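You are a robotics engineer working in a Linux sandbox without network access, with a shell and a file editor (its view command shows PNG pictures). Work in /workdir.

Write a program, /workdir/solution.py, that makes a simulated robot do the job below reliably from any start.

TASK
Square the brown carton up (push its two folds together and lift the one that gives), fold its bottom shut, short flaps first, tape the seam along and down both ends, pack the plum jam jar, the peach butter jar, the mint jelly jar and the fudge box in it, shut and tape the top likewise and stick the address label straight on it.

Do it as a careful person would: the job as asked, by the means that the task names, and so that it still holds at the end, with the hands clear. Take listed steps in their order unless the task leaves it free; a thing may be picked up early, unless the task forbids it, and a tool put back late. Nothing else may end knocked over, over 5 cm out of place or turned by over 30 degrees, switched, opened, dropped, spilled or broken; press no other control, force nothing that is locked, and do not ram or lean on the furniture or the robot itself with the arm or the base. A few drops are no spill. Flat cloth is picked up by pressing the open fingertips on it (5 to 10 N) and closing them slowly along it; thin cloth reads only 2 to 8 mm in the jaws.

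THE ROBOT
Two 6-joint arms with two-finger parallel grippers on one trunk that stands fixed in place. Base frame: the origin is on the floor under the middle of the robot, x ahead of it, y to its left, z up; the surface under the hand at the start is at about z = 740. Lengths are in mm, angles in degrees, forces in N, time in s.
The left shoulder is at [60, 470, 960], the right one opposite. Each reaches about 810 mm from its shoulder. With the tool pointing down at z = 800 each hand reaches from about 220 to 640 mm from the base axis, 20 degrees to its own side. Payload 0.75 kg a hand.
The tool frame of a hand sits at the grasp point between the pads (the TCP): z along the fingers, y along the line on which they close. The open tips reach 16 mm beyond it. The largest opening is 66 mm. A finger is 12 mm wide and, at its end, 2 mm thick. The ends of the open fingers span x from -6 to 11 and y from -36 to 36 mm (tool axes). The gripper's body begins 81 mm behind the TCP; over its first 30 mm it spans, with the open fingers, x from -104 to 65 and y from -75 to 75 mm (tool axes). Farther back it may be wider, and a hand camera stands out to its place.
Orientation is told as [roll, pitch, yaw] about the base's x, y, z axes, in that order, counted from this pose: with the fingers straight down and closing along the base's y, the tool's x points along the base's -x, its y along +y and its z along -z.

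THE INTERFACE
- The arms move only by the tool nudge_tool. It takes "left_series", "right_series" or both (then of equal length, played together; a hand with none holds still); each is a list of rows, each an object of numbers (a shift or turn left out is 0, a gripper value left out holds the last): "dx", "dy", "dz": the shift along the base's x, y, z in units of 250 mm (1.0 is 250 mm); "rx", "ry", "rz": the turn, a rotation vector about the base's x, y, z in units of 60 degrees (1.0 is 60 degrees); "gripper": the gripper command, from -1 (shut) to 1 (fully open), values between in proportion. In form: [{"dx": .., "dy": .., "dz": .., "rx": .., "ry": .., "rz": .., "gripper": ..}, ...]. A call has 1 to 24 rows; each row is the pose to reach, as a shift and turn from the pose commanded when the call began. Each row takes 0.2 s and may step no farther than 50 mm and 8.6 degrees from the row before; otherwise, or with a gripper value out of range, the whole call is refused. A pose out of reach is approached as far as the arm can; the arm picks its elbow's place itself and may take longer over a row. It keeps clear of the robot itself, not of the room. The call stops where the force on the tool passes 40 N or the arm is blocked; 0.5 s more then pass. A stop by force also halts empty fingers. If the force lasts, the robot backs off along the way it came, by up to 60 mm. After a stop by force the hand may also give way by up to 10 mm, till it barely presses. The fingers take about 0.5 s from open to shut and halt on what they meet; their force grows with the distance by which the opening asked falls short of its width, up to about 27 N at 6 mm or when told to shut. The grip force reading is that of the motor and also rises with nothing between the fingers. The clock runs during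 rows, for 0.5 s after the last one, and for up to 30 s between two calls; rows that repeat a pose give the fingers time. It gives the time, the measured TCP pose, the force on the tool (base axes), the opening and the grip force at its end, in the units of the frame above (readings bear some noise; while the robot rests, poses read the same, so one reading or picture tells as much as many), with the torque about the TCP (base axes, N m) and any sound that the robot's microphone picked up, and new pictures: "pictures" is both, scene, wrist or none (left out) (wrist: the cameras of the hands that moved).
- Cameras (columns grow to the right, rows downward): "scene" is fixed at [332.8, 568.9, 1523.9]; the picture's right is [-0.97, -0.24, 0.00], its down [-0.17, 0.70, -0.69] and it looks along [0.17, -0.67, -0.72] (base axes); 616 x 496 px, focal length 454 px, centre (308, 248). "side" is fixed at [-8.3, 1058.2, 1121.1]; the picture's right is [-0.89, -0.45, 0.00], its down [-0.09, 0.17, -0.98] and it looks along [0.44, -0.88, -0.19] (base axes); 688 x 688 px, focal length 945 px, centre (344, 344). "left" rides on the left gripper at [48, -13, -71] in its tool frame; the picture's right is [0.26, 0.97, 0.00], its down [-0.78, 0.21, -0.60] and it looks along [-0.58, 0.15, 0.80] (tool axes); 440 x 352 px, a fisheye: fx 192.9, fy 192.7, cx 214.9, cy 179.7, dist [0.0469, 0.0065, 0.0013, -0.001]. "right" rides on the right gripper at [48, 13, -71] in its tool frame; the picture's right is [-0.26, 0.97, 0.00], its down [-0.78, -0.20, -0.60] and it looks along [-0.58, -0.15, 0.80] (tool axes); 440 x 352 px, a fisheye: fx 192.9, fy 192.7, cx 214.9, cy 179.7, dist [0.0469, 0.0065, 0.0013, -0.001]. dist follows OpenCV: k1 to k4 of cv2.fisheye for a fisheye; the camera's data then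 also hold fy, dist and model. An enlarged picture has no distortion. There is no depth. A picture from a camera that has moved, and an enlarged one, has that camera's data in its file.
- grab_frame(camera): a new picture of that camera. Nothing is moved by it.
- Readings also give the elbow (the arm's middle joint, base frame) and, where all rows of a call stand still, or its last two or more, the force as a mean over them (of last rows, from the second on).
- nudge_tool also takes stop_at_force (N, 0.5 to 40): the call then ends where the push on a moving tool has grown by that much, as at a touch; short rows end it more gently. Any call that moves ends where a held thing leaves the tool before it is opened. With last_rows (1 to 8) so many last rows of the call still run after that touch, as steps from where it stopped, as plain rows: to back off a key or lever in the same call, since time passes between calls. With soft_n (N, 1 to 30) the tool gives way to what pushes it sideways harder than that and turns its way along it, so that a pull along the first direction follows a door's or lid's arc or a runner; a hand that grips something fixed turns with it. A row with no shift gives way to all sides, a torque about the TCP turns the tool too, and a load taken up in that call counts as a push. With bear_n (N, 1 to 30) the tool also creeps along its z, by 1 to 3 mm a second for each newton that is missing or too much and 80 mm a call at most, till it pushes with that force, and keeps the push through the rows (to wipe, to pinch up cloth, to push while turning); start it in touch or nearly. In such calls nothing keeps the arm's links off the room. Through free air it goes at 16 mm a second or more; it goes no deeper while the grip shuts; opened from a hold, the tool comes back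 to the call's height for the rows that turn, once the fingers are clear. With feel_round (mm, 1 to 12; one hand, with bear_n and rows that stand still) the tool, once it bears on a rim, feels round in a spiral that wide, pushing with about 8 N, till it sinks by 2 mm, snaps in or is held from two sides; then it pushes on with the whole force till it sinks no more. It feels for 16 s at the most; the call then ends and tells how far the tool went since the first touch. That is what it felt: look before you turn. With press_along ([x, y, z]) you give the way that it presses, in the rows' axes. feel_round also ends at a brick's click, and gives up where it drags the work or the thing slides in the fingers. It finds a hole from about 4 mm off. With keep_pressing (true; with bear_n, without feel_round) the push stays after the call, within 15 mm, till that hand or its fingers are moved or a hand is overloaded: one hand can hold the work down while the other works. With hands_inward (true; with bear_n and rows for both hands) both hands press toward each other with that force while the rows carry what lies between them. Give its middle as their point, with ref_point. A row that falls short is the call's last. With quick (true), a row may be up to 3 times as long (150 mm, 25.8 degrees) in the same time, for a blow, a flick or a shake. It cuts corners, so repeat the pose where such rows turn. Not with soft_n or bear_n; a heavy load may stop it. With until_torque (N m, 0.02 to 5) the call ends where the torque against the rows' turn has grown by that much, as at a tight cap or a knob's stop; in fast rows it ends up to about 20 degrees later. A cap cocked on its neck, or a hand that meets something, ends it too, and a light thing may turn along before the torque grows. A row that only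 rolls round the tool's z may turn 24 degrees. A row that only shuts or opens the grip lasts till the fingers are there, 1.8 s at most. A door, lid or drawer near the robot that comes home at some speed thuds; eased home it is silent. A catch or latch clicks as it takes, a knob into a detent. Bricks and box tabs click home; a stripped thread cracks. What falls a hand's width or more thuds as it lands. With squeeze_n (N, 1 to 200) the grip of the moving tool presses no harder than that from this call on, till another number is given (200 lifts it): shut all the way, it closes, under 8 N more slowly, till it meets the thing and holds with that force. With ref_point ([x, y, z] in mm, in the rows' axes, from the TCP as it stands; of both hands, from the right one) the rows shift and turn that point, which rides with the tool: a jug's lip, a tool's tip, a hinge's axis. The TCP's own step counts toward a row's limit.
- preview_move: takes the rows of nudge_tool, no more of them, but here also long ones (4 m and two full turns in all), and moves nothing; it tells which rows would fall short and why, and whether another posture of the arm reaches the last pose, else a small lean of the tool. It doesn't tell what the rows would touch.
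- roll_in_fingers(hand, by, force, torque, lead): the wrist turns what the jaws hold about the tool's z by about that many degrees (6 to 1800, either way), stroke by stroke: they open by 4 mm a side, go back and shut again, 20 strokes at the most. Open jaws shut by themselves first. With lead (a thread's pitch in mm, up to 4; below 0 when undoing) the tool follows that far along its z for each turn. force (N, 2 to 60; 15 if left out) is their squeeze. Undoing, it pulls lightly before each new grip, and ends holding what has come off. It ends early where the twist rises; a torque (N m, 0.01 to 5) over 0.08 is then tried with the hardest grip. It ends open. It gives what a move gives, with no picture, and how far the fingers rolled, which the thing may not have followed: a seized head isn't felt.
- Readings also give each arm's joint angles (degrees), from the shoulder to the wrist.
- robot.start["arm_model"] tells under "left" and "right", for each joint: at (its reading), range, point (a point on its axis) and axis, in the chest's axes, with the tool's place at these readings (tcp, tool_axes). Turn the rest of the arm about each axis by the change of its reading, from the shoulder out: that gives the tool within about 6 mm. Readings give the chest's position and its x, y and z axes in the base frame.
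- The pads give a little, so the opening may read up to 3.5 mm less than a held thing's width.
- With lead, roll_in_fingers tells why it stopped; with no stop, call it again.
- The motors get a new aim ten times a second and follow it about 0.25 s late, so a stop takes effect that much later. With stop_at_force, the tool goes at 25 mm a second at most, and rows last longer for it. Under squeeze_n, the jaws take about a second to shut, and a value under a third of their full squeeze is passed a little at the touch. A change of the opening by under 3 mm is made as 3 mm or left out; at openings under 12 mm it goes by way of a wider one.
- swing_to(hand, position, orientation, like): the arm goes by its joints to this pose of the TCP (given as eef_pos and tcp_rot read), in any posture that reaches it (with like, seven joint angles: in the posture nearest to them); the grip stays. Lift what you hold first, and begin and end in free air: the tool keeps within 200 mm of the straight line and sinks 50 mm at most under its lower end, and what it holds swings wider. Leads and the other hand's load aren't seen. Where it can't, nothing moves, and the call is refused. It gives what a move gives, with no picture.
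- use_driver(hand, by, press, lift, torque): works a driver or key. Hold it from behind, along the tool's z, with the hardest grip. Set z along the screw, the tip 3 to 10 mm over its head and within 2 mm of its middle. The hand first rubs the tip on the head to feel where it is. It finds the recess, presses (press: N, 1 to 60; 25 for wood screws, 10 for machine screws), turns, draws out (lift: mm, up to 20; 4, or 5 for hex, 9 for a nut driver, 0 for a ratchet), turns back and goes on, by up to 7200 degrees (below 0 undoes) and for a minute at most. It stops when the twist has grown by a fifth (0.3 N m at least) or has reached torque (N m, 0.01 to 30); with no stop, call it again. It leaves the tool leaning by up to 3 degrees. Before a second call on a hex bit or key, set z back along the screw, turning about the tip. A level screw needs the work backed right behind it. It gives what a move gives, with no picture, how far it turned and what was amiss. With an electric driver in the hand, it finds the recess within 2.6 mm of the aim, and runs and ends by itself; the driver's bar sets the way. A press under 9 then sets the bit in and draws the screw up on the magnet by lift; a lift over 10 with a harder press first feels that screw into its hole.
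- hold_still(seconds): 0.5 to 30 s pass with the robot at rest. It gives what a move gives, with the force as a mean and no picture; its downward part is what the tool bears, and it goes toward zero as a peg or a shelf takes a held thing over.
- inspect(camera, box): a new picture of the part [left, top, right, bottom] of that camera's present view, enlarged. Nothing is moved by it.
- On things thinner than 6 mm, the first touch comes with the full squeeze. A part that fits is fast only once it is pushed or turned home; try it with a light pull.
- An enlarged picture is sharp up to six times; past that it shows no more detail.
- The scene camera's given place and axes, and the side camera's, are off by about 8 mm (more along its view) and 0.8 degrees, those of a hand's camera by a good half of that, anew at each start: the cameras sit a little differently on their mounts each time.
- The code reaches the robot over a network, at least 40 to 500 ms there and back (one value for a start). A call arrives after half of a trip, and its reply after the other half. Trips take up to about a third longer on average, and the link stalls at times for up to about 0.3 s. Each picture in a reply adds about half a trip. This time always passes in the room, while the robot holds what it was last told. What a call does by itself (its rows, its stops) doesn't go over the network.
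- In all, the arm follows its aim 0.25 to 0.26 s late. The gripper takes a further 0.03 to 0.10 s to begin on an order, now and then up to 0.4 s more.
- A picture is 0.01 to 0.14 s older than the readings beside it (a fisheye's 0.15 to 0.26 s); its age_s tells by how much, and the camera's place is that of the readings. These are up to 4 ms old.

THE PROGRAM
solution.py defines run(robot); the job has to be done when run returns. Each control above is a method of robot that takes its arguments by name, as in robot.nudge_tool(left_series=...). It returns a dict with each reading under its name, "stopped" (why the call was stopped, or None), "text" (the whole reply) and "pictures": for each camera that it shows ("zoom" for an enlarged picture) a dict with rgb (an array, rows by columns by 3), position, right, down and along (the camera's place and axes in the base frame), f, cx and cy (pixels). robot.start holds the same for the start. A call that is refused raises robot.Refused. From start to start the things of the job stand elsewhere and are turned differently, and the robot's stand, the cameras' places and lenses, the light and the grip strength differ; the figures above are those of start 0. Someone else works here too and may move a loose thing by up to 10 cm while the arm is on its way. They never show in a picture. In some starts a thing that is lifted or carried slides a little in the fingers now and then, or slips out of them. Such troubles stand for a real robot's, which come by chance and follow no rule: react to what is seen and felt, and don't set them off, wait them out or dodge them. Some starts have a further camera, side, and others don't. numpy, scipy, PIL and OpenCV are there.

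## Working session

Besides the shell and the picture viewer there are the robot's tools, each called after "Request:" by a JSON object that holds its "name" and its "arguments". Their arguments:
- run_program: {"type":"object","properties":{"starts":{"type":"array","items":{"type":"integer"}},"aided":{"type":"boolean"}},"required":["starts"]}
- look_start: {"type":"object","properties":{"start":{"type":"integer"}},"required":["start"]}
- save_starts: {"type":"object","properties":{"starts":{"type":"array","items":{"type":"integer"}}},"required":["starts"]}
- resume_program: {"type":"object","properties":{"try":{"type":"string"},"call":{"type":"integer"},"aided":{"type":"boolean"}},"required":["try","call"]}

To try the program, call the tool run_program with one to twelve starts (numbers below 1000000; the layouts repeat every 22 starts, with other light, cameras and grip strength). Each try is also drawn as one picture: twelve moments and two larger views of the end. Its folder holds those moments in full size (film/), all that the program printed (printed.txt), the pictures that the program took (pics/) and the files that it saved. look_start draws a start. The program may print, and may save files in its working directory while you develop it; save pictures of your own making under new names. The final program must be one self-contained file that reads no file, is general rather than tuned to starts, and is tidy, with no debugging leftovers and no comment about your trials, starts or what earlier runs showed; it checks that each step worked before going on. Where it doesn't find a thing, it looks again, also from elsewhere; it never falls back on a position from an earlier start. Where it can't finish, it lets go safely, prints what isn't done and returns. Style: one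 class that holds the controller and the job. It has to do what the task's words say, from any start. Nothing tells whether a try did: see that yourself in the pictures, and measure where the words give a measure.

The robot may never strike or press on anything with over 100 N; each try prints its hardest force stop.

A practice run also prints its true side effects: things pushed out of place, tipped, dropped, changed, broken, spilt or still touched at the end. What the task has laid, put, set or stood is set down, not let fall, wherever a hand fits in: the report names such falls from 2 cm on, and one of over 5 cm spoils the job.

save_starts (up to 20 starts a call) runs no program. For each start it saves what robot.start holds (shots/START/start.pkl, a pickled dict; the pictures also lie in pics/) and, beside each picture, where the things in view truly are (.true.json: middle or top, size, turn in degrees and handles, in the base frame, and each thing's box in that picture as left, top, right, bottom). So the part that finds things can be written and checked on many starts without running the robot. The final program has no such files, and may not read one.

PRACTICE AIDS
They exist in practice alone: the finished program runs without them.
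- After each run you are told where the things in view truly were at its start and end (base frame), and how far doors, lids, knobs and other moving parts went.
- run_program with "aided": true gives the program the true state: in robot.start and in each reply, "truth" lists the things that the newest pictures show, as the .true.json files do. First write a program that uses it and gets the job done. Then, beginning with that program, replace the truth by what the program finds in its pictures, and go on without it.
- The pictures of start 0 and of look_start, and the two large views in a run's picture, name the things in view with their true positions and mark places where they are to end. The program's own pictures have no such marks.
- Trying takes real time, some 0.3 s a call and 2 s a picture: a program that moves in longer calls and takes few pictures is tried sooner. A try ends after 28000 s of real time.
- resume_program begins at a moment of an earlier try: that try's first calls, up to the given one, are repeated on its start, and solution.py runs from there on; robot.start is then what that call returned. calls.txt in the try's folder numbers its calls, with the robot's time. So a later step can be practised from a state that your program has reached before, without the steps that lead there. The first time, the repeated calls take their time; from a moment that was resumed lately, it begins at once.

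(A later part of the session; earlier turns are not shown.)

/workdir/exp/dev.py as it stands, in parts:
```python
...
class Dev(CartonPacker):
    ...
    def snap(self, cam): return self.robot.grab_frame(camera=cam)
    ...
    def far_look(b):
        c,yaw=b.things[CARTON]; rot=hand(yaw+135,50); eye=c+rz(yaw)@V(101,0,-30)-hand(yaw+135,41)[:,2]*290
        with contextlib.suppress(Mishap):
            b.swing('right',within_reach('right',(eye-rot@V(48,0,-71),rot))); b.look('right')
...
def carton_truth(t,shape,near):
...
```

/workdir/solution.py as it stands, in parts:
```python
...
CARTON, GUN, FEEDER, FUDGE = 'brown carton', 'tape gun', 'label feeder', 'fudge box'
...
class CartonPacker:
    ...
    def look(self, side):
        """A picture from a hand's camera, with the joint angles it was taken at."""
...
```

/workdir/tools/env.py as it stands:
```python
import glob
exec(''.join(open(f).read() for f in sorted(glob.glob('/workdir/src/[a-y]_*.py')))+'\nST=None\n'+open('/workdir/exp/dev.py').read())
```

```bash
cd /workdir && cat mk rs final; sed -n 1,200p exp/dev.py
```

```text
#!/bin/bash
# usage: ./mk CLASS [first [last [run start tag]]]   builds a dev solution.py; prints the call number to resume from
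cd /workdir; cat src/[a-y]_*.py > solution.py
python3 - "$@" >> solution.py <<'P'
import json,sys,glob
a=sys.argv[1:]+['']*6; st=None
if a[3]:
    d='/workdir/runs/%03d_start%s'%(int(a[3]),a[4])
    tag,t,st=[x for x in map(json.loads,open(d+'/state.txt')) if str(x[0])==a[5]][-1]
    n=[l.split()[0] for l in open(d+'/calls.txt') if l.split()[0].isdigit() and float(l.split()[1])<=t+.051][-1]
    print('resume',d,n,file=sys.stderr)
print('\nST=',repr(st)); print(open('/workdir/exp/dev.py').read())
print(open(a[0]).read() if a[0].endswith('.py') else 'def run(robot): %s(robot).run_steps(%r,%r)'%tuple(a[:3]))
P
python3 -c "import ast;ast.parse(open('/workdir/solution.py').read())"
#!/usr/bin/env python3
# ./rs START:TAG | RUN/START:TAG@CALL ... : one rescue test for several resume points (chosen by the robot's time)
import json,pickle,base64,zlib,sys,glob
S={}
for a in sys.argv[1:]:
    run,a=a.split('/') if '/' in a else (90,a); a,_,call=a.partition('@')
    a,_,k=a.partition('+'); s,tag=a.split(':'); d='/workdir/runs/%03d_start%s'%(int(run),s); al=list(map(json.loads,open(d+'/state.txt')))
    c=pickle.loads(zlib.decompress(base64.b64decode([x for x in al if x[0]=='survey'][-1][2])))['things']['tape gun'][0]
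    _,t,st=[x for x in al if x[0]==tag][int(k or 0)]; C=[l.split() for l in open(d+'/calls.txt') if l.split()[0].isdigit()]
    if call: t=[float(l[1]) for l in C if l[0]==call][0]; tag='held'
    n=[l[0] for l in C if float(l[1])<=t+.051][-1]
    print(a,n,end='; '); S[t]=st,(float(c[0]),float(c[1])),tag
src=''.join(open(f).read() for f in sorted(glob.glob('/workdir/src/[a-y]_*.py')))
open('/workdir/solution.py','w').write(src+'\nST=None\nSTS=%r\n'%S+open('/workdir/exp/dev.py').read()+open('/workdir/exp/r1.py').read())
#!/usr/bin/env python3
# builds the final solution.py from src (development lines stripped)
import glob,re,ast,sys
s=''.join(open(f).read() for f in sorted(glob.glob('/workdir/src/[a-y]_*.py')))
tree=ast.parse(s); drop=set()
for n in ast.walk(tree):
    if isinstance(n,ast.Expr) and isinstance(n.value,ast.Call) and isinstance(n.value.func,ast.Attribute) and n.value.func.attr in('trace','tape_report'):
        drop|=set(range(n.lineno,n.end_lineno+1))
s=''.join(l for i,l in enumerate(s.splitlines(True),1) if i not in drop)
s=s.rstrip('\n')+'\n\n\ndef run(robot):\n    CartonPacker(robot).do_job()\n'
ast.parse(s); open(sys.argv[1] if sys.argv[1:] else '/workdir/solution.py','w').write(s)
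print(len(s.splitlines()),'lines; longest',max(map(len,s.splitlines())))

import pickle, base64, json, time, zlib, traceback
np.set_printoptions(precision=1, suppress=True, linewidth=170)
V=vec; K=tuple(SIGN.items()); TN={GUN:'red tape gun'}
class Tap:
    def __init__(s,r,b): s.r,s.b=r,b
    def __getattr__(s,n):
        f=getattr(s.r,n)
        if n in('start','Refused'): return f
        def g(**k):
            o=f(**k)
            if o.get('pictures'): s.b.note(o)
            return o
        return g
def log(*a):
    with open('log.txt','a') as f: print(' '.join(' '.join(map(str,a)).split()),file=f)
class Dev(CartonPacker):
    SPY=()
    SKIP=('robot','reply','truth','fresh','views','saved')
    def __init__(self, robot):
        if 'left_eef_pos' not in robot.start: robot.start.update(robot.hold_still(seconds=.5))
        self.truth={}; self.fresh={}; self.saved=[]; self.step=''
        super().__init__(Tap(robot,self)); self.note(robot.start)
        if ST: self.__dict__.update(pickle.loads(zlib.decompress(base64.b64decode(ST)))); self.seen_at=None
    def state(self, tag):
        d={k:v for k,v in self.__dict__.items() if k not in self.SKIP}
        with open('state.txt','a') as f: f.write(json.dumps([tag,self.reply['time'],base64.b64encode(zlib.compress(pickle.dumps(d))).decode()])+'\n')
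    def note(self, r):
        t=r.get('truth') or []
        if isinstance(t,dict): t=t['things']
        self.fresh={x['name']:x for x in t}; self.truth.update(self.fresh)
    def look(self,side):
        v=super().look(side); self.saved.append(dict(v,truth=dict(self.fresh),step=self.step,time=self.reply['time'],things=dict(self.things),by=traceback.extract_stack()[-2].name)); return v
    def plan_rows(self, paths, speed, turn):
        for s in paths:
            m=max(reach(s,*w[:2]) for w in paths[s])
            if m>604: log('  ! far',s,round(m))
        rows=super().plan_rows(paths,speed,turn)
        for s in paths:
            q=min((r[s][0] for r in rows),key=joint_room)
            if joint_room(q)<1: log('  ! limit',s,q)
            if min(abs(r[s][0][4]) for r in rows)<8: log('  ! singular',s)
        return rows
    def extra(self):
        x=[l[:110] for l in self.reply['text'].split('\n') if l and not l.startswith(('left_','right_','time','chest')) and 'joints allow' not in l and 'stops so far' not in l and not (l.startswith('heard') and self.payload['right']>.4 and 'thud' not in l)]
        if x: log('  !',[f.name+':%d'%f.lineno for f in traceback.extract_stack() if f.name not in('go','move','both','shift','grip','extra','swing','swing_joints','run_steps','call','carry','lower','rise','let_go','roll')][-1],x)
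    def call(self,*a,**k):
        super().call(*a,**k); self.extra()
    def trace(self, *tag):
        if self.SPY and self.step in self.SPY and not str(tag[0]).startswith(('!','room','floor','dragged')):
            self.zoom('scene',V(*self.things[CARTON][0][:2],830),260); t=self.fresh
            if CARTON in t: c,a=carton_truth(t,self.shape,self.things[CARTON][1]); tag+=('C',c[:2].round(),a,'t%g'%t[CARTON]['tilt'])
            if self.step=='open': tag+=tuple('w%.0f'%(180-x['now'] if 'back' in n else x['now']) for n,x in t.items() if n.endswith('wall'))[:1]
        if str(tag[0]).startswith('! '): return log(*tag)
        log(*tag,*['| %s e%s F%s o%.0f'%(s[0],np.round(self.pose(s)[0]-self.goal(s)[0]).astype(int),np.round(self.force(s)).astype(int),self.opening(s)) for s in SIGN])
    def snap(self, cam): return self.robot.grab_frame(camera=cam)
    def zoom(self, cam, p, half):
        c=self.cams.get(cam)
        if not c: return
        d=np.asarray(p,float)-c['position']; z=d@c['along']
        u=c['cx']+c['f']*(d@c['right'])/z; v=c['cy']+c['f']*(d@c['down'])/z; h=c['f']*half/z; H,W=2*c['cy'],2*c['cx']; hw=h*W/H
        return self.robot.inspect(camera=cam,box=[int(max(0,u-hw)),int(max(0,v-h)),int(min(W,u+hw)),int(min(H,v+h))])
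    def angles(self,t): return ' '.join('%s=%g'%(''.join(w[0] for w in n.split()[2:]),x['now']) for n,x in sorted(t.items()) if 'now' in x)
    def tape_report(b,l):
        W=rz(b.things[CARTON][1]); log(np.round(l).astype(int),'p%.1f'%b.roller_push(),'e',np.round(W.T@(b.pose('right')[0]-b.goal('right')[0])).astype(int),'F%.0f'%b.force('right')[2],''.join(s[0] for s in b.sounds))
    gauge=V(0,0,0)
    def own(b,c): return rz(b.gauge[2])@V(*c)+(*b.gauge[:2],0)
    def find_all(b,views):
        ok=super().find_all(views); t=b.truth; ns=[n for n in ITEMS+(LABEL,) if n in t]
        if len(ns)>2:
            b.gauge=least_squares(lambda x:np.ravel([(rz(x[2])@V(*t[n]['centre'])-b.things[n][0])[:2]+x[:2] for n in ns]),V(0,0,0),loss='cauchy',f_scale=2).x
            log('gauge',b.gauge,*[n[:4]+str(np.round(b.things[n][0]-b.own(t[TN.get(n,n)]['centre']))[:2].astype(int)) for n in ITEMS+(LABEL,GUN) if TN.get(n,n) in t])
        return ok
    def calibrate(b,views):
        n=super().calibrate(views); log('inliers',n,b.errors['left'][:6],b.errors['right'][:6]); return n
    def still_there(b,n,side):
        ok=super().still_there(n,side); t=b.fresh.get(TN.get(n,n)); b.saved[-1]['name']=n
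        if t: log('   err',(b.things[n][0]-b.own(t['centre']))[:2],'' if n in JARS else '%.0f'%wrap(b.things[n][1]-t['yaw']-b.gauge[2],180))
        return ok
    def find_carton(b,*shapes,**k):
        n=len(b.saved); t={}
        try: return super().find_carton(*shapes,**k)
        finally:
            for v in b.saved[n:]: t.update(v['truth']); v['shape']=b.shape; v['shapes']=shapes; v['all']=t; v['fit']=b.things[CARTON],b.bends
            if CARTON in t:
                sh,x=truth_of(b,b.saved[-1]); c=V(*x[:2],RIMS[sh]); a=x[2]
                log('   err',(rz(-a)@(b.things[CARTON][0]-c))[:2],'%.1f'%(b.things[CARTON][1]-a),'true',x[3:].round(),*[m[:4]+str(np.round(rz(-a)@(b.own(t[m]['centre'])-c)).astype(int))+str(t[m]['tilt'] or '') for m in ITEMS+(LABEL,) if m in t and np.linalg.norm(V(*t[m]['centre'])-c)<130])
    TAGS='survey lane open stand short bottom tip1 tip2 plum peach mint fudge top label'.split()
    def run_steps(self,first=None,last=None):
        if not ST: self.cams={c:{k:v for k,v in p.items() if k!='rgb'} for c,p in self.robot.start['pictures'].items() if c in('scene','side')}
        st=list(zip(self.TAGS,self.steps())); names=self.TAGS
        try:
            for n,f in st[names.index(first or names[0]):names.index(last or names[-1])+1]:
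                self.step=n; log('==',n,round(self.reply['time'])); self.achieve(*f[1:]); self.state(n)
            print('through',n,round(self.reply['time'])); log('== THROUGH',round(self.reply['time']))
        except Exception as e:
            print('FAILED in',self.step,repr(e)[:120]); log('FAILED',repr(e)[:150],[f.name+':%d'%f.lineno for f in traceback.extract_tb(e.__traceback__)][1:7]); self.snap('scene'); self.snap('left'); self.snap('right')
        finally:
            for i in range(0,len(self.saved),60): pickle.dump(dict(views=self.saved[i:i+60],errors=self.errors,tint=self.table_tint,gauge=self.gauge),open('views%s.pkl'%(i//60 or ''),'wb'))
    FAR=False
    def seal(b,shape,shut):
        ok=super().seal(shape,shut)
        if ok and b.FAR: b.far_look()
        return ok
    def far_look(b):
        c,yaw=b.things[CARTON]; rot=hand(yaw+135,50); eye=c+rz(yaw)@V(101,0,-30)-hand(yaw+135,41)[:,2]*290
        with contextlib.suppress(Mishap):
            b.swing('right',within_reach('right',(eye-rot@V(48,0,-71),rot))); b.look('right')
    def recover(self):
        self.snap('scene'); super().recover()
def truth_of(b,v):
    t=v['all']; sh=v['shape']; (c0,a0),_=v['fit']
    if CARTON not in t: return None
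    c,a=carton_truth(t,sh,a0); c=Dev.own(b,c); a+=b.gauge[2]
    w=[x['now'] if 'back' not in n else 180-x['now'] for n,x in t.items() if n.endswith('wall')]
    if sh=='tube': return sh,V(*c[:2],a,90-w[0] if w else np.nan)
    if sh in('flat','lying'): return sh,V(*c[:2],a)
    f=rz(-a)@(Dev.own(b,t[CARTON]['centre'])-c); skew=0
    if w:
        skew=(90-w[0])*(-1 if sh=='upright' else 1); c=c-rz(a)@X*f[1]*math.sin(math.radians(skew))
    bends=np.full(4,np.nan)
    for n,x in t.items():
        if n.endswith('bottom flap' if sh=='inverted' else 'top flap'):
            p=rz(-a)@(Dev.own(b,x['centre'])-c)
            bends[(0 if p[1]>0 else 1) if 'front' in n or 'back' in n else (2 if p[0]<0 else 3)]=x['now']
    return sh,np.r_[c[:2],a,skew,bends]
def carton_truth(t,shape,near):
    f=t[CARTON]; c=V(*f['centre']); a=f['yaw']+90
    if shape=='flat': return V(*c[:2],TABLE)+rz(a)@V(0,-72,0),wrap(a)
    if shape=='tube': return V(*c[:2],TABLE),wrap(a)
    if shape=='lying':
        w=[V(*x['centre']) for n,x in t.items() if n in(CARTON,CARTON+' back wall')]
        if len(w)==2: a=bearing((w[0]-w[1])[:2])+90; a=near+wrap(a-near,180); c=(w[0]+w[1])/2
        else: a=near; c=c+rz(a)@Y*74.5*np.sign((V(400,0,0)-c)@rz(a)@Y)
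        c=c+rz(a)@X*36; return V(*c[:2],946),a
    up=shape=='upright'; c=c+rz(a)@X*(-74.5 if up else 74.5)
    return V(*c[:2],840 if up else 911),near+wrap(a-90-near,180)
RG=rz(180)@DOWN
def gun_truth(t,G0):
    t=t.get('red tape gun')
    if not t or 'handles' not in t: return None
    H=V(*t['handles'][0]); d=V(*t['centre'])-H
    def f(x):
        G=Rotation.from_rotvec(x).as_matrix()@G0
        return np.r_[G@V(94.3,17.2,0)-d,(math.degrees(math.acos(G[2,2]))-t['tilt'])*1.5,x*.5]
    r=least_squares(f,V(.01,.01,.01)); return H,Rotation.from_rotvec(r.x).as_matrix()@G0
def chk(tag,s,poses,kg=0,n=6):
    ps=[poses[0][:2]]+[blend(a,b,(i+1)/n) for a,b in zip(poses,poses[1:]) for i in range(n)]; o=[]
    for q in inverse(s,*ps[0]):
        qs=[q]
        for p in ps[1:]: qs.append(min((x+360*np.round((qs[-1]-x)/360) for x in inverse(s,*p)),key=lambda x:np.abs(x-qs[-1]).sum()))
        o.append('room %d bend %d'%(min(map(joint_room,qs)),min(abs(q[4]) for q in qs)))
    print(tag,s,'reach %d load %.1f'%(max(reach(s,*p) for p in ps),max(shoulder_load(inverse(s,*p)[0],kg) for p in ps)),'| A',o[0],'| B',o[1])
```

```bash
cd /workdir && ls runs/131_start252 && for d in runs/131_start*; do echo "$d: $(tail -1 $d/calls.txt) | $(cat $d/printed.txt | tr '\n' ' ' | cut -c1-200)"; done; head -5 runs/131_start252/calls.txt; ls runs/131_start252/film | head -20; ls runs/131_start252/pics | wc -l
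```

```text
calls.txt
film
film.png
pics
printed.txt
solution.py
runs/131_start252: 630 1043.1 s grab_frame | The carton is packed, taped and labelled. 
runs/131_start253: 579 951.3 s grab_frame | The carton is packed, taped and labelled. 
runs/131_start254: 651 1104.1 s grab_frame | The carton is packed, taped and labelled. 
runs/131_start255: 640 1082.0 s grab_frame | The carton is packed, taped and labelled. 
runs/131_start256: 671 1243.5 s grab_frame | The carton is packed, taped and labelled. 
runs/131_start257: 636 1132.9 s grab_frame | The carton is packed, taped and labelled. 
runs/131_start258: 604 1092.7 s grab_frame | The carton is packed, taped and labelled. 
runs/131_start259: 643 1009.4 s grab_frame | The carton is packed, taped and labelled. 
runs/131_start260: 566 929.0 s grab_frame | The carton is packed, taped and labelled. 
runs/131_start261: 611 956.4 s grab_frame | The carton is packed, taped and labelled. 
runs/131_start262: 644 1288.5 s grab_frame | The carton is packed, taped and labelled. 
runs/131_start263: 677 1247.9 s grab_frame | The carton is packed, taped and labelled. 
1 1.4 s swing_to
2 3.2 s swing_to
3 5.6 s swing_to
4 6.8 s hold_still
5 7.0 s grab_frame
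00_0s.png
01_35s.png
02_72s.png
03_108s.png
04_186s.png
05_260s.png
06_326s.png
07_455s.png
08_622s.png
09_768s.png
10_901s.png
11_1043s.png
194
```

```bash
cd /workdir && sed -n 1,420p solution.py
```

```text
"""Builds a flat carton up, packs it, tapes it shut and labels it.

Lengths are in mm and angles in degrees. A pose is a pair (position, rotation matrix) in the
base frame; a waypoint may add the opening of the jaws as a third item.
"""
import contextlib
import itertools
import math
import re

import cv2
import numpy as np
from scipy.optimize import least_squares, minimize
from scipy.spatial.transform import Rotation


def vec(*values):
    return np.array(values, float)


X, Y, Z = np.eye(3)
DOWN = np.diag([-1., 1., -1.])
SIGN = {'left': 1, 'right': -1}
SIDE = {k: side for side, k in SIGN.items()}
SHOULDER = {'left': vec(60, 470, 960), 'right': vec(60, -470, 960)}
UPPER_ARM, FOREARM, HAND, FINGERTIP = 305.9, 300., 199.7, 16.
FINGER_TAPER = 18
JOINT_LOW = vec(-175, -104, 2, -175, -105, -175)
JOINT_HIGH = vec(175, 70, 178, 175, 126, 175)
# Friction and sag leave each joint within this band round its command, before any load.
PLAY_LOW = vec(-.12, -.3, -.05, -.2, 0, -.17)
PLAY_HIGH = vec(.15, .75, .75, .2, .3, .15)
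TABLE = 740.
PLATFORM = 185, 835  # front edge and top of the robot's own stand


def unit(v):
    v = np.asarray(v, float)
    return v / np.linalg.norm(v, axis=-1, keepdims=True)


def cos_sin(angle):
    return math.cos(math.radians(angle)), math.sin(math.radians(angle))


def bearing(v):
    return math.degrees(math.atan2(v[1], v[0]))


def wrap(angle, period=360):
    return (angle + period / 2) % period - period / 2


def rx(angle):
    c, s = cos_sin(angle)
    return np.array([[1, 0, 0], [0, c, -s], [0, s, c]])


def ry(angle):
    c, s = cos_sin(angle)
    return np.array([[c, 0, s], [0, 1, 0], [-s, 0, c]])


def rz(angle):
    c, s = cos_sin(angle)
    return np.array([[c, -s, 0], [s, c, 0], [0, 0, 1]])


def from_rotvec(v):
    return Rotation.from_rotvec(v, degrees=True).as_matrix()


def to_rotvec(rot):
    return Rotation.from_matrix(rot).as_rotvec(degrees=True)


def blend(a, b, t):
    return a[0] + (b[0] - a[0]) * t, from_rotvec(to_rotvec(b[1] @ a[1].T) * t) @ a[1]


def apart(a, b):
    """Distance and angle between two poses."""
    return np.linalg.norm(a[0] - b[0]), np.linalg.norm(to_rotvec(a[1] @ b[1].T))


def hand(heading, pitch=90, roll=0):
    """Fingers pointing along `heading`, `pitch` below level, rolled about their own axis.

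    Unrolled, the jaws close on a level line and the camera hangs on the near, lower side.
    """
    return rz(heading) @ ry(pitch - 90) @ DOWN @ rz(roll)


def tips_at(point, rot, *opening):
    return (point - rot[:, 2] * FINGERTIP, rot) + opening


def forward(side, q):
    k = -SIGN[side]
    waist = rz(k * q[0])
    elbow = SHOULDER[side] + waist @ ry(q[1] - 78.79) @ X * UPPER_ARM
    forearm = waist @ ry(q[1] + q[2] - 90)
    end = forearm @ rx(k * q[3]) @ ry(q[4]) @ rx(k * q[5])
    rot = np.c_[-end[:, 2], end[:, 1], end[:, 0]]
    return elbow + forearm[:, 0] * FOREARM + rot[:, 2] * HAND, rot


def inverse(side, point, rot):
    """Joint angles for both postures of the wrist; a wrist out of reach is drawn in."""
    k = -SIGN[side]
    wrist = point - rot[:, 2] * HAND - SHOULDER[side]
    d = min(np.linalg.norm(wrist), UPPER_ARM + FOREARM - 1)
    rise = math.degrees(math.atan2(wrist[2], math.hypot(wrist[0], wrist[1])))
    up = math.degrees(math.acos((UPPER_ARM**2 + d * d - FOREARM**2) / (2 * UPPER_ARM * d)))
    down = math.degrees(math.acos((FOREARM**2 + d * d - UPPER_ARM**2) / (2 * FOREARM * d)))
    arm = [k * bearing(wrist), 78.79 - rise - up, 11.21 + up + down]
    m = (rz(bearing(wrist)) @ ry(down - rise)).T @ np.c_[rot[:, 2], rot[:, 1], -rot[:, 0]]
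    bend = math.degrees(math.acos(np.clip(m[0, 0], -1, 1)))
    first, last = bearing((-m[2, 0], m[1, 0])), bearing((m[0, 2], m[0, 1]))
    return [vec(*arm, k * first, bend, k * last),
            vec(*arm, k * wrap(first + 180), -bend, k * wrap(last + 180))]


def joint_room(q):
    return min((q - JOINT_LOW).min(), (JOINT_HIGH - q).min())


def reach(side, point, rot):
    return np.linalg.norm(point - rot[:, 2] * HAND - SHOULDER[side])


def shoulder_load(q, payload):
    """Torque in N m that the arm and a payload in kg put on the shoulder."""
    upper, fore = UPPER_ARM * cos_sin(q[1] - 78.79)[0], FOREARM * cos_sin(q[1] + q[2] - 90)[0]
    tool = (ry(q[1] + q[2] - 90) @ rx(q[3]) @ ry(q[4]))[0, 0]
    return (2.29 * upper + 1.42 * fore + 100 * tool + payload * (upper + fore + HAND * tool)) / 102


def within_reach(side, pose):
    """The pose, with the hand leant toward its shoulder as far as the arm needs."""
    point, rot = pose[:2]
    for _ in range(30):
        if reach(side, point, rot) < 590:
            break
        rot = from_rotvec(2 * unit(np.cross(rot[:, 2], point - SHOULDER[side]))) @ rot
    return (point, rot) + pose[2:]


def hand_outline(side, pose, opening):
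    """Points on fingers, rail, cameras and wrist, for keeping the hand off things."""
    half = [(x * k, opening / 2 + y, z) for k in (1, -1)
            for x, y, z in ((6, 2, 16), (15, 13, -12), (24, 24, -40), (22, 24, -72))]
    half += [(x * k, y, z) for k in (1, -1) for x, y, z in (
        (15, 75, -80), (23, 40, -80), (30, 0, -80), (15, 75, -102), (30, 30, -140), (35, 35, -200))]
    half += [(-100, 21, -92), (-110, 21, -118), (-80, 21, -102), (-50, 21, -112)]
    lens = [(x, y - 13 * SIGN[side], z) for y in (-15, 15) for x, z in ((65, -74), (44, -60))]
    return pose[0] + np.r_[half, np.array(half) * (1, -1, 1), lens] @ pose[1].T


def outside(points, x, y, half_x, half_y, rounding):
    """How far points lie outside a rounded rectangle, seen from above."""
    out = np.abs(points[..., :2] - (x, y)) - (half_x, half_y)
    return np.linalg.norm(np.maximum(out, 0), axis=-1) + np.minimum(out.max(-1), 0) - rounding


def level_grid(centre, half_x, half_y, step):
    x, y = (np.arange(-(half // step), half // step + 1) * step for half in (half_x, half_y))
    return np.stack(np.meshgrid(x, y, [0], indexing='ij'), -1)[:, :, 0] + centre


def block_distance(points, blocks, centre, yaw):
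    """Least distance from points to a thing made of rounded blocks; below 0 inside it."""
    local = (points - (*centre[:2], TABLE)) @ rz(yaw)
    least = math.inf
    for *shape, height in blocks:
        least = min(least, np.maximum(outside(local, *shape), local[:, 2] - height).min())
    return least


def rectangle(half_x, half_y, z=0):
    """Points all round a level rectangle."""
    t = np.linspace(-1, 1, 12, endpoint=False)
    ring = np.r_[np.c_[t, t * 0 + 1], np.c_[t * 0 + 1, -t]]
    return np.c_[np.r_[ring, -ring] * (half_x, half_y), np.full(48, z)]


def cuboid(half_x, half_y, low, high):
    return np.array(list(itertools.product((-half_x, half_x), (-half_y, half_y), (low, high))), float)


def cylinder(x, y, radius, low, high):
    return np.array([vec(x, y, z) + rz(a) @ X * radius for a in range(0, 360, 12) for z in (low, high)])


def carton_panels(shape, x, y, yaw, skew=0, *bends):
    """The carton as panels of four corners each, with its walls `skew` off square.

    The bends are those of the upper flaps: the long left and right, the short near and far one.
    """
    if shape == 'flat':
        panels = cuboid(121, HALF_FLAT, 2, 9)[np.array([(0, 2, 4, 6), (1, 3, 5, 7)])]
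    elif shape == 'tube':
        c, s = cos_sin(90 - skew)
        ring = [(102, 1), (102 - 149 * c, 2 + 149 * s), (-102 - 149 * c, 2 + 149 * s), (-102, 1)]
        panels = [[(end, *corner) for end in (-121, 121) for corner in pair]
                  for pair in zip(ring, ring[1:] + ring[:1])]
    elif shape == 'lying':
        panels = cuboid(86, 76, 0, 206)[np.array(
            [(0, 1, 2, 3), (0, 1, 4, 5), (2, 3, 6, 7), (1, 3, 5, 7), (0, 2, 4, 6)])]
    else:
        panels = []
        for turn, bend in zip((0, 180, 90, 270), bends):
            hinge, half, top = (HALF_LENGTH, 76, -4) if turn % 180 else (HALF_WIDTH, 103, 0)
            top += RIMS[shape] - TABLE
            c, s = cos_sin(bend)
            wall = [(end, hinge + 1.5, z) for z in (0, top) for end in (-half, half)]
            flap = [(end, hinge - r * s + c, top + r * c + s)
                    for r in (0, 73) for end in (3 - half, half - 3)]
            panels += list([wall, flap] @ rz(turn).T)
        panels = panels @ np.array([X, Y + X * cos_sin(skew)[1], Z])
    return panels @ rz(yaw).T + (x, y, TABLE)


def on_flap(hinge, angle, radius, out=0):
    """Distance from the carton's middle, and height, of a point on the outer face of a flap."""
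    c, s = cos_sin(angle)
    return hinge - radius * s + (2 + out) * c, radius * c + (2 + out) * s


CARTON, GUN, FEEDER, FUDGE = 'brown carton', 'tape gun', 'label feeder', 'fudge box'
LABEL, STUCK, TIPPED = 'address label', 'label on the carton', 'fudge box with a plain face up'
TAPES = {'inverted': 'tape on the bottom', 'upright': 'tape on the top'}
JARS = 'plum jam jar', 'peach butter jar', 'mint jelly jar'
ITEMS = *JARS, FUDGE
# Each thing as rounded blocks: x and y of the middle, half length, half width, rounding, height.
BLOCKS = {'flat': [(0, 0, 122, 174, 0, 12)], 'tube': [(0, -15, 122, 118, 0, 152)],
          'inverted': [(0, 0, 103, 76, 0, 245)], 'lying': [(0, 0, 86, 76, 0, 206)],
          'upright': [(0, 0, 103, 76, 0, 174)],
          GUN: [(36, 8, 0, 0, 54, 58), (-90, -16, 68, 14, 0, 48), (60, -30, 94, 32, 0, 58)],
          FEEDER: [(0, 0, 60, 59, 0, 76)], LABEL: [(0, 0, 38, 57, 0, 76)],
          FUDGE: [(0, 0, 40, 22.5, 0, 40)], **{jar: [(0, 0, 0, 0, 26, 66)] for jar in JARS}}
# For each shape of the carton: the height of its walls' top.
RIMS = {'flat': TABLE, 'tube': TABLE, 'inverted': 911, 'lying': 946, 'upright': 840}
# Tints against the table: warmth (red over blue), redness and brightness, as logarithms.
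BROWN, ORANGE, RED, GOLD = (.45, 0, 0), (.9, 0, -.25), (.85, .8, -.35), (.35, 0, .25)
WHITE, CREAM, SLATE, SHADE = (-.08, 0, .45), (.08, 0, .4), (-.1, 0, -.35), (.45, 0, -.5)
# How each thing looks from above: layers of (height, [rounded rectangle and its tint]).
PATTERNS = {
    CARTON: [(749, [(0, 0, 122, 174, 0, BROWN), (86, 27, 36, 2.5, 0, SHADE),
                    (-86, 27, 36, 2.5, 0, SHADE)])],
    GUN: [(796, [(36, 8, 0, 0, 53, ORANGE), (36, 8, 0, 0, 37, RED)]),
          (779, [(-93, -17, 65, 12, 0, RED)])],
    LABEL: [(815, [(0, 26, 52, 52, 0, SLATE), (0, 0, 38, 57, 0, WHITE), (0, -14, 33, 6.5, 0, RED)])],
    STUCK: [(840, [(0, 0, 38, 57, 0, vec(*WHITE) - BROWN), (0, -14, 33, 6.5, 0, vec(*RED) - BROWN)])],
    **{tape: [(RIMS[shape], [(0, 0, 100, 24, 0, vec(*ORANGE) - BROWN)])] for shape, tape in TAPES.items()},
    FUDGE: [(780, [(0, 0, 40, 22.5, 0, RED), (0, 0, 40, 15.5, 0, CREAM)])],
    TIPPED: [(782, [(0, 0, 40, 21, 0, CREAM)])],
    **{jar: [(806, [(0, 0, 0, 0, 25, GOLD), (0, 0, 0, 0, 17, WHITE)])] for jar in JARS}}
GLASS = dict(zip(JARS, ((.18, .3, -.95), (.95, .05, -.55), (.08, -.68, -.55))))
# What tells a colour: sums of warmth, redness and brightness with these weights exceed a bound.
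SIGNS = {RED: [(0, 1, 0, .45)], ORANGE: [(1, 0, 0, .5), (0, -1, 0, -.45)],
         BROWN: [(1, 0, 0, .25), (0, -1, 0, -.45)],
         GOLD: [(1, 0, 0, .17), (-1, 0, 0, -.78), (0, -1, 0, -.15)],
         **dict(zip(GLASS.values(), ([(0, 1.3, -.25, .3)], [(1, 0, 0, .7)], [(-.3, -1, 0, .22)])))}
LIKENESS = {CARTON: .4, GUN: .4, LABEL: .33, STUCK: .45, FUDGE: .5, **dict.fromkeys(JARS, .46)}
WHOLE_TABLE, FAR_AND_WIDE = (vec(510, -40, TABLE), (270, 600)), (vec(580, -40, TABLE), (340, 640))
TABLE_GRID = level_grid(WHOLE_TABLE[0], 280, 660, 5)
WIDTHS = {GUN: 23, FUDGE: 44, **{jar: 52 for jar in JARS}}
HALF_LENGTH, HALF_WIDTH, HALF_FLAT, BOTTOM = 101.5, 74.5, 174., 7
PACK_PITCH = 62
ENTRY = {FUDGE: 31, **dict.fromkeys(JARS, 37)}  # how far past the carton's middle an item goes in
SEAM = -25  # the seam's heading at which the right arm bears the gun best
HOLDING = hand(-75, 38, 180)
# The gun's frame: from the handle's middle toward the roller, toward the roll, and across.
GUN_CENTRE, ROLL, ROLLER = vec(94.3, 17.2, 0), vec(130, 25, 0), vec(234, -35, 0)
GUN_GRIP = vec(46, 0, -1), hand(180, 84)
# The coloured parts of the things that can fall over; a part without a colour only hides others.
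SOLIDS = {GUN: [(RED, cuboid(65, 10, -15, 15)), (ORANGE, cylinder(130, 25, 53, -27, 28)),
                (RED, cylinder(130, 25, 37, 27, 27)), (RED, cylinder(130, 25, 37, -26, -26)),
                (None, vec((55, -25, -28), (55, 25, -28), (150, 30, -28), (240, -25, -28), (235, -48, -28)))],
          **{jar: [(GLASS[jar], cylinder(0, 0, 26, -33, 21)), (GOLD, cylinder(0, 0, 25, 22, 33)),
                   (None, cylinder(0, 0, 17, 33, 33))] for jar in JARS}}
# How these things can rest: their turn, and the height of their middle.
RESTS = {GUN: {None: (np.eye(3), 29), 'flipped': (rx(180), 26), 'standing': (ry(-20.5) @ rx(-90), 49)},
         **dict.fromkeys(JARS, {None: (np.eye(3), 33), 'lying': (ry(90), 26), 'flipped': (rx(180), 33)})}
# For each shape of the carton: likely skews and bends.
LIKELY = {'flat': [()], 'tube': [(80,), (50,), (15,)], 'lying': [()], **dict.fromkeys(
    ('inverted', 'upright'),
    [(0, 0, 0, 0, 0), (0, 0, 0, 85, 85), (0, 50, 50, 90, 90), (0, 88, 88, 90, 90)])}
# Joint angles from which a hand's camera sees the table, with every joint well exercised.
TOUR = np.array([
    (50, -15, 125, -45, 40, -115), (75, 25, 75, -65, 100, -120), (45, 15, 70, -15, 45, -160),
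    (25, -15, 130, 60, 20, -160), (50, -25, 140, -45, 20, -40), (60, -20, 155, -130, 55, -15),
    (60, 25, 65, -30, 90, -15), (35, 0, 80, -10, 80, 35), (55, 35, 35, -15, 100, 50),
    (25, 35, 40, 50, 95, 40), (-5, 20, 60, 30, 110, -20), (-35, -35, 150, 85, 80, 40),
    (0, 15, 90, 0, 110, -70), (-10, -10, 110, 0, 100, 0), (0, -15, 105, 0, 70, 0)], float)


class Unfinished(Exception):
    """A step could not be done."""


class Mishap(Unfinished):
    """Something went wrong that another try may mend."""


class Slipped(Mishap):
    """A held thing left the fingers."""


def expect(condition, trouble):
    if not condition:
        raise Mishap(trouble)


class CartonPacker:
    """Controls both arms and does the job with them."""

    def __init__(self, robot):
        self.robot = robot
        self.reply, self.sounds = robot.start, []
        # Per arm: 6 joint offsets, 3 shoulder shifts, 3 camera shifts, 3 camera turns.
        self.errors = {side: np.zeros(15) for side in SIGN}
        self.payload = {side: 0. for side in SIGN}
        self.aim, self.play, self.trim = {}, {}, {}
        self.restart_from_readings(*SIGN)
        # What has been seen: each thing's (centre, yaw), the bare table, the carton's last views.
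        self.things, self.table, self.views, self.seen_at = {}, None, [], None
        self.table_tint = {side: np.zeros(3) for side in SIGN}
        # The carton: its shape, how its walls and flaps stand, and which end bears a whole strip.
        self.shape, self.skew, self.bends, self.taped = 'flat', 0, (), None
        # Squaring it: the table as each hand felt it, the right fold's height, the place to do it.
        self.floor, self.fold_height, self.flat_place, self.swept = {1: 0, -1: 0}, 5.3, None, None
        # The gun: how it sits in the hand, where it is to end, and where it lies meanwhile.
        self.gun_grip = self.gun_home = self.gun_place = None
        # What is held (name, arm), the way it came, what has left the fingers, and what is packed.
        self.held, self.way_back, self.lost, self.packed = None, [], None, {}
        self.tries = 0

    # ------------------------------------------------------------------ arms

    def call(self, control, **arguments):
        self.reply = control(**arguments)
        for line in re.findall('heard: (.*)', self.reply['text']):
            self.sounds += line.split(', ')

    def joints(self, side):
        return np.delete(vec(*self.reply[side + '_joint angles']), 2)

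    def true_pose(self, side, q):
        point, rot = forward(side, q + self.errors[side][:6])
        return point + self.errors[side][6:9], rot

    def pose(self, side):
        return self.true_pose(side, self.joints(side))

    def goal(self, side):
        return self.true_pose(side, self.aim[side])

    def opening(self, side):
        return self.reply[side + '_opening']

    def force(self, side):
        return vec(*self.reply[side + '_contact_force'])

    def torque(self, side):
        return vec(*self.reply[side + '_wrist_torque'])

    def postures(self, side, pose):
        error = self.errors[side]
        return [q - error[:6] for q in inverse(side, pose[0] - error[6:9], pose[1])]

    def nearest(self, side, pose, q):
        return min(self.postures(side, pose), key=lambda other: np.abs(other - q).sum())

    def play_band(self, side, q):
        load = shoulder_load(q, self.payload[side]) * vec(0, 1, 0, 0, 0, 0)
        return PLAY_LOW + .08 * load, PLAY_HIGH + .2 * load

    def command(self, side, q, play):
        return forward(side, np.clip(q - play - self.trim[side], JOINT_LOW + .3, JOINT_HIGH - .3))

    def plan_rows(self, paths, speed, turn):
        """Cuts straight paths into rows of (joints, play, command, opening) for each hand."""
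        state = {s: (self.aim[s], self.play[s], self.command(s, self.aim[s], self.play[s]))
                 for s in paths}
        begin = {s: self.goal(s) for s in paths}
        rows = []
        for waypoints in zip(*paths.values()):
            ends = dict(zip(paths, waypoints))
            spans = [apart(ends[s], begin[s]) for s in paths]
            count = math.ceil(max(max(d / speed, a / turn) for d, a in spans) * 5 - .01) or 1
            for i in range(1, count + 1):
                after = {}
                for s in paths:
                    q = self.nearest(s, blend(begin[s], ends[s], i / count), state[s][0])
                    play = np.clip(state[s][1] - 15 * (q - state[s][0]), *self.play_band(s, q))
                    after[s] = q, play, self.command(s, q, play)
                spans = [apart(after[s][2], state[s][2]) for s in paths]
                parts = math.ceil(max(max(d / 48, a / 8.2) for d, a in spans)) or 1
                for j in range(1, parts + 1):
                    rows.append({s: (*after[s][:2], blend(state[s][2], after[s][2], j / parts),
                                     ends[s][2:]) for s in paths})
                state = after
            begin = ends
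        return rows

    def move(self, speed=150., turn=35., hold=0, options=None, **paths):
        """Moves one hand or both through waypoints, and raises Mishap if they can't get there."""
        rows = self.plan_rows(paths, speed, turn)
        rows += rows[-1:] * hold
        for first in range(0, len(rows), 24):
            chunk, series = rows[first:first + 24], {}
            for s in paths:
                origin, axes = self.command(s, self.aim[s], self.play[s])
                series[s + '_series'] = []
                for _, _, (point, rot), opening in (row[s] for row in chunk):
                    values = np.r_[(point - origin) / 250, to_rotvec(rot @ axes.T) / 60,
                                   np.clip(np.divide(opening, 33) - 1, -1, 1)]
                    names = 'dx', 'dy', 'dz', 'rx', 'ry', 'rz', 'gripper'
```

```bash
cd /workdir && grep -n "    def " solution.py | awk '{printf "%s ", $0} END {print ""}' | sed 's/  */ /g' | cut -c1-7000; sed -n '/    def swing(/,/    def look(/p' solution.py | head -150
```

```text
319: def __init__(self, robot): 342: def call(self, control, **arguments): 347: def joints(self, side): 350: def true_pose(self, side, q): 354: def pose(self, side): 357: def goal(self, side): 360: def opening(self, side): 363: def force(self, side): 366: def torque(self, side): 369: def postures(self, side, pose): 373: def nearest(self, side, pose, q): 376: def play_band(self, side, q): 380: def command(self, side, q, play): 383: def plan_rows(self, paths, speed, turn): 408: def move(self, speed=150., turn=35., hold=0, options=None, **paths): 431: def check_stop(self): 437: def restart_from_readings(self, *sides): 443: def go(self, side, *waypoints, **how): 446: def both(self, path, **how): 450: def shifted(self, side, shift, *opening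): 454: def shift(self, side, shift, *opening, **how): 457: def grip(self, side, opening, **options): 460: def retrim(self, side, trim): 464: def settle(self, *sides, within=1.5): 481: def give(self, side): 485: def tips(self, side): 489: def span(self): 492: def lower(self, side, height, **how): 496: def swing_joints(self, side, q): 506: def ease(self, side, q, poses): 516: def clearance(self, points, but=()): 521: def hand_room(self, side, q): 524: def sweeps_clear(self, side, a, b): 529: def swing(self, side, pose, *then, flipped=False): 554: def turn_to(self, side, pose): 559: def park(self, side): 562: def rise(self, side, height=910): 565: def let_go(self, side, opening): 569: def inside(self, point): 574: def back_off(self, side): 586: def look(self, side): 597: def place_camera(self, view): 605: def lens(view, angle): 609: def rays(self, view, pixels): 617: def project(self, view, points): 623: def match_features(self, views): 645: def calibrate(self, views): 650: def misses(x): 665: def residuals(x): 674: def unhidden(self, view): 690: def tints(self, view): 700: def sample(self, view, image, points): 704: def balance_colours(self, views): 712: def top_view(self, views, grid): 723: def likeness(top, shapes, yaw, step): 740: def roundness(top, step): 750: def match_pattern(self, name, views, centre, span, yaws, step, avoid=()): 771: def locate(self, name, views, centre, span, yaws, avoid=()): 779: def locate_again(self, name, *where): 787: def clear_of_hands(self, view): 795: def evidence(self, view, colour): 804: def has_colour(tints, colour): 808: def outline_score(self, views, solids, margin): 827: def score(solids): 842: def edge_score(self, views, blur): 851: def score(panels): 872: def best_fit(score, start, steps): 881: def fit_carton(self, views, shape):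 891: def brown(x, part=0): 894: def near(x): 897: def exact(x): 915: def fit_gun(self, view): 919: def grip(x): 922: def solids(x): 926: def fit(x): 936: def patches(self, name, views, centre, span): 946: def fit_fallen(self, name, views, centre, span): 948: def solids(x, rest, scale=1): 959: def fit(x): 973: def tour(self, side, stations): 983: def survey(self): 997: def find_all(self, views): 1017: def glass_tint(self, views, centre): 1030: def put(self, name, centre, yaw): 1035: def is_bare(self, spot): 1040: def still_there(self, name, side): 1058: def search(self, name, side, span=130): 1091: def watch(self, sides, turn=0): 1102: def find_carton(self, *shapes, sides=tuple(SIGN)): 1118: def measure_gun(self): 1127: def at(self, x, y, z, rot, *opening): 1132: def gap(self): 1137: def work_place(self): 1143: def on_fold(k, inward, z, lean=None): 1148: def next_stop(self, yaw): 1155: def fold_room(self, centre, yaw): 1162: def plan_squaring(self): 1180: def line_up_flat(self): 1192: def spot(k, t, z): 1204: def fold(self, k, inward, z, lean=None): 1207: def over_fold(self, inward, z, lean, depth=14): 1212: def raised(self, k, angle, z=8, off=0): 1220: def feel_floor(self, *sides): 1228: def break_flat(self): 1234: def pushing(k, inward, lift=0): 1252: def take_folds(self, angle): 1263: def bend_over(self, begun): 1265: def bent(k, angle): 1285: def square_up(self): 1299: def stand_up(self): 1307: def flap(k, t, height, back=0, *opening): 1331: def crease(self): 1333: def straddle(k, out, z, lean, opening): 1336: def push(k, angle, radius, lean, off=0): 1358: def fold_short_flaps(self): 1368: def grasp(self, name, heading, flatter): 1378: def strain(self, name, side, poses, opening=66, spare=5): 1391: def grasp_cost(self, name, side, heading, flatter): 1395: def askew(self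, name, heading): 1399: def arms_for(self, name): 1405: def choose_grasp(self, name): 1414: def holds(self, side, name): 1417: def come_to(self, name, side, near, flipped=False): 1432: def turn_box(self, side, heading): 1434: def pose(turned, up=0): 1447: def displaced(self): 1452: def slide_carton(self, place): 1454: def pinch(place, up=0): 1469: def place_carton(self, name=None): 1471: def cost(place): 1487: def pick(self, name): 1512: def carry(self, *waypoints, speed=150): 1521: def carry_over(self, end, turn): 1527: def set_down(self, point, opening): 1536: def in_lane(self, name, centre): 1542: def free_spot(self, name, side): 1552: def set_aside(self, name, side, heading, flatter): 1556: def cost(new): 1570: def clear_lane(self): 1579: def in_carton(self, side, x, y, height, turn=0, pitch=PACK_PITCH): 1586: def put_in(self, name, side, heading): 1596: def put_in_slot(self, name, side, level, pitch=PACK_PITCH): 1598: def pose(x, y, above, turn=0): 1612: def pack(self, name): 1628: def put_item_back(self): 1638: def hold_short_flaps(self): 1640: def near(angle, out=0): 1644: def far(angle, out=0): 1657: def left_flap(self, angle, out=0): 1661: def right_flap(self, angle, out=0): 1665: def fold_long_flaps(self, *sides): 1677: def hold_seam(self): 1685: def shut_top(self): 1697: def pinch(self, angle, back=0, *opening): 1702: def turn_carton(self, heading): 1720: def leave_flap(self, angle): 1724: def shut_bottom(self): 1747: def on_wall(k, place, angle, second, lift=0, y=69): 1759: def flip_place(self): 1761: def cost(place): 1770: def tip_over(self, before, after): 1776: def wall(k, t, lift=0, y=69): 1796: def gun_lying(self, raised=0, up=0): 1808: def grip_gun(self): 1810: def handle(back=50): 1824: def leave_gun(self): 1828: def widen_gap(self): 1844: def take_gun(self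): 1852: def put_gun_back(self): 1865: def roller_at(self, x, z, pitch, twist=0): 1872: def roll(self, *places, speed=30): 1875: def roller_push(self): 1880: def roll_on_wall(self, k, heights, pitch): 1891: def press_on_top(self, x, z, pitch): 1896: def laid(self): 1900: def start_strip(self): 1924: def tape_seam(self): 1949: def seal(self, shape, shut): 1966: def label_corner(heading): 1970: def label_pinch(self, heading, pitch, up=0, back=0): 1977: def take_label(self): 1979: def cost(way): 2004: def stick_label(self): 2012: def laid(z, pitch, droop): 2015: def dab(x, y, z): 2034: def take_hold(self, side, way, opening): 2044: def from_above(side, pose, before): 2047: def seat_jar(self, name, rest): 2049: def room(side, turn, pitch): 2071: def rescue_jar(self, name, rest): 2076: def poses(centre, axes, pitch, roll): 2081: def best(
    def swing(self, side, pose, *then, flipped=False):
        """Goes to a pose through free air, in the posture that suits the poses that follow."""
        end, other = self.postures(side, pose)
        if flipped or then and (self.ease(side, end, (pose, *then))
                                < min(15, self.ease(side, other, (pose, *then)))):
            end = other
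        start, away = self.goal(side), vec(0, SIGN[side] * 40, 50)
        for out, back in sorted(itertools.product(range(4), repeat=2), key=sum):
            leave = within_reach(side, (start[0] + away * out, start[1]))
            arrive = within_reach(side, (pose[0] + away * back, pose[1]))
            q = self.nearest(side, arrive, end) if back else end
            if joint_room(q) < -2 and back or not self.sweeps_clear(
                    side, self.nearest(side, leave, self.aim[side]), q):
                continue
            if apart(leave, self.goal(side))[0] > 1:
                self.go(side, leave)
            try:
                self.swing_joints(side, q)
            except self.robot.Refused:
                continue
            if back:
                self.go(side, pose[:2])
            return
        raise Mishap(f'the {side} arm found no free way')

    def turn_to(self, side, pose):
        """Takes what is held, well above the table, steadily to a pose joint by joint."""
        start, end = self.aim[side], self.postures(side, pose)[0]
        self.go(side, *[self.true_pose(side, start + (end - start) * t) for t in np.linspace(0, 1, 16)[1:]])

    def park(self, side):
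        self.swing(side, self.true_pose(side, TOUR[-1]))

    def rise(self, side, height=910):
        self.go(side, within_reach(side, self.shifted(side, Z * max(0, height - self.goal(side)[0][2]))))

    def let_go(self, side, opening):
        self.grip(side, opening, squeeze_n=200)
        self.payload[side] = 0

    def inside(self, point):
        """Whether a point lies in the upright carton, or over it."""
        return self.shape == 'upright' and block_distance(
            vec(*point[:2], TABLE)[None], BLOCKS['upright'], *self.things[CARTON]) < 0

    def back_off(self, side):
        """Opens a hand a little and takes it up and aside; out of the open carton, straight up."""
        with contextlib.suppress(Mishap):
            self.go(side, self.pose(side))
            self.let_go(side, self.opening(side) + 14)
        point, rot = self.goal(side)
        clear = Z * max(25, 950 - point[2]) if self.inside(self.tips(side)) else Z * 25 - rot[:, 2] * 30
        for shift in (clear, Y * SIGN[side] * 50 + Z * max(50, 1010 - point[2])):
            with contextlib.suppress(Mishap):
                self.go(side, within_reach(side, (point + shift, rot)), speed=80)
    # ------------------------------------------------------------------ cameras

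    def look(self, side):
```

```bash
cd /workdir && sed -n '/    def steps(/,$p' solution.py; cat tools/ends.py; ls runs/131_start252/pics | tail -8
```

```text
    def steps(self):
        return [('find the things', self.survey),
                ('clear the middle of the table', self.clear_lane),
                ('square the carton up', self.square_up),
                ('stand it bottom up', self.stand_up),
                ('fold the short bottom flaps', self.fold_short_flaps),
                ('shut and tape the bottom', self.seal, 'inverted', self.shut_bottom),
                ('tip the carton on its end', self.tip_over, 'inverted', 'lying'),
                ('turn it upright', self.tip_over, 'lying', 'upright'),
                *[(f'pack the {name}', self.pack, name) for name in ITEMS],
                ('shut and tape the top', self.seal, 'upright', self.shut_top),
                ('stick the label on', self.stick_label)]

    def do_job(self):
        steps = self.steps()
        try:
            while steps:
                self.achieve(*steps[0][1:])
                del steps[0]
            print('The carton is packed, taped and labelled.')
        except Unfinished as trouble:
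            self.recover()
            print(f'Stopped, as {trouble}. Not done:', '; '.join(step[0] for step in steps))


def run(robot):
    CartonPacker(robot).do_job()
# usage: ends.py RUN : crops of the carton from the last scene frame and last hand views of each start
import sys,glob,json,numpy as np
from PIL import Image, ImageDraw
run=int(sys.argv[1]); ims=[]
for d in sorted(glob.glob('/workdir/runs/%03d_start*'%run),key=lambda d:int(d.split('start')[1])):
    if sys.argv[2:] and d.split('start')[1] not in sys.argv[2:]: continue
    t=Image.new('RGB',(510,170)); f=sorted(glob.glob(d+'/film/*.png'))[-1]
    def crop(f,p,half):
        j=json.load(open(f[:-3]+'json') if '/pics/' in f else open(d+'/pics/000_scene.json'))
        v=np.array(p)-j['position']; x,y,z=(v@np.array(j[k]) for k in('right','down','along')); r=np.hypot(x,y)
        if j.get('model')=='fisheye': th=np.arctan2(r,z); s=j['f']*th*(1+.047*th*th)/r; h=j['f']*half/np.linalg.norm(v)*1.05
        else: s=j['f']/z; h=j['f']*half/z
        m=Image.open(f).convert('RGB'); k=m.size[0]/(2*j['cx']) if j.get('model')!='fisheye' else 1
        u,w=(j['cx']+s*x)*k,(j['cy']+s*y)*k; h*=k
        return m.crop((int(u-h),int(w-h),int(u+h),int(w+h))).resize((170,170),Image.LANCZOS)
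    t.paste(crop(f,(410,0,800),150),(0,0))
    for i,s in enumerate(('left','right')): t.paste(crop(sorted(glob.glob(d+'/pics/*_%s.png'%s))[-1],(410,0,800),150),(170*(i+1),0))
    ImageDraw.Draw(t).text((3,3),d.split('start')[1],fill=(255,0,0)); ims.append(t)
o=Image.new('RGB',(1530,170*((len(ims)+2)//3)))
for i,m in enumerate(ims): o.paste(m,(i%3*510,i//3*170))
o.save('/workdir/view/a.jpg',quality=90)
654_left.json
654_left.png
658_left.json
658_left.png
683_left.json
683_left.png
685_right.json
685_right.png
```

```bash
cd /workdir && cat > exp/farcheck.py <<'E'

def run(robot):
    b=Dev(robot); b.snap('scene'); b.look('left'); b.look('right')
    c,a=carton_truth(b.truth,'upright',-15)
    b.shape='upright'; b.things[CARTON]=(c,a); print('carton',c.round(),round(a))
    b.table=None
    try:
        b.far_look()
    except Exception as e:
        print('ERR',repr(e)); traceback.print_exc()
    v=b.saved[-1]
    pickle.dump(dict(view=v,c=c,a=a,truth=b.truth),open('far.pkl','wb'))
    print([n for n in b.truth])
E
./mk exp/farcheck.py; sed -n '/    def clearance(/,/    def swing(/p' solution.py; cat tools/tapeview.py
```

```text
    def clearance(self, points, but=()):
        """Least distance from these points to the things on the table."""
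        return min((block_distance(points, BLOCKS[self.shape if name == CARTON else name], *place)
                    for name, place in self.things.items() if name not in but), default=math.inf)

    def hand_room(self, side, q):
        return self.clearance(hand_outline(side, self.true_pose(side, q), 66))

    def sweeps_clear(self, side, a, b):
        """Whether the hand keeps off the things on the table while its joints go from a to b."""
        rooms = [self.hand_room(side, a + (b - a) * t) for t in np.linspace(0, 1, 15)]
        return min(rooms) > min(35, rooms[0] - 2, rooms[-1] - 2)

    def swing(self, side, pose, *then, flipped=False):
# usage: tapeview.py RUN starts... -> unfolded near wall | top | far wall of each taped carton
import sys; exec(open('/workdir/tools/env.py').read()); exec(open('/workdir/tools/data.py').read())
def unfolded(b,views,c,yaw):
    out=[]
    for k in (-1,0,1):
        if k: g=np.array([[(k*103.5,y,-d) for d in (range(96,0,-1) if k<0 else range(0,96))] for y in range(75,-75,-1)],float); n=V(k,0,0)
        else: g=np.array([[(x,y,1) for x in range(-103,103)] for y in range(75,-75,-1)],float); n=Z
        g=c+g@rz(yaw).T; n=rz(yaw)@n
        v=max(views,key=lambda v:unit(v['eye']-g.mean((0,1)))@n)
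        im=b.sample(v,v['rgb'],g)
        if unit(v['eye']-g.mean((0,1)))@n<.1: im=im*0
        if k: im=im.copy(); im[::6,(46 if k<0 else 50)]=255
        out.append(im)
    return np.hstack(out)
ims=[]
for s in sys.argv[2:]:
    b,views=run_views(int(sys.argv[1]),int(s))
    for step,nxt in (('bottom','tip1'),('top','label'),('label','x')):
        vs=[v for v in views if v['step']==step and v['by'] in('find_carton','<listcomp>','tape_ends','far_look')]
        f=[v for v in vs if 'fit' in v]
        if not f: continue
        (c,yaw),_=f[-1]['fit']; vs=[v for v in vs if v['time']>=f[-2]['time']]
        if step=='top' and any(v['step']=='label' for v in views) and '-a' not in sys.argv[0]: pass
        im=np.ascontiguousarray(unfolded(b,vs,c,yaw)); cv2.putText(im,'%s %s'%(s,step),(2,12),0,.45,(255,255,0),1); ims.append(im)
while len(ims)%3: ims.append(ims[0]*0)
cv2.imwrite('/workdir/view/a.jpg',np.vstack([np.hstack(ims[i:i+3]) for i in range(0,len(ims),3)])[...,::-1])
```

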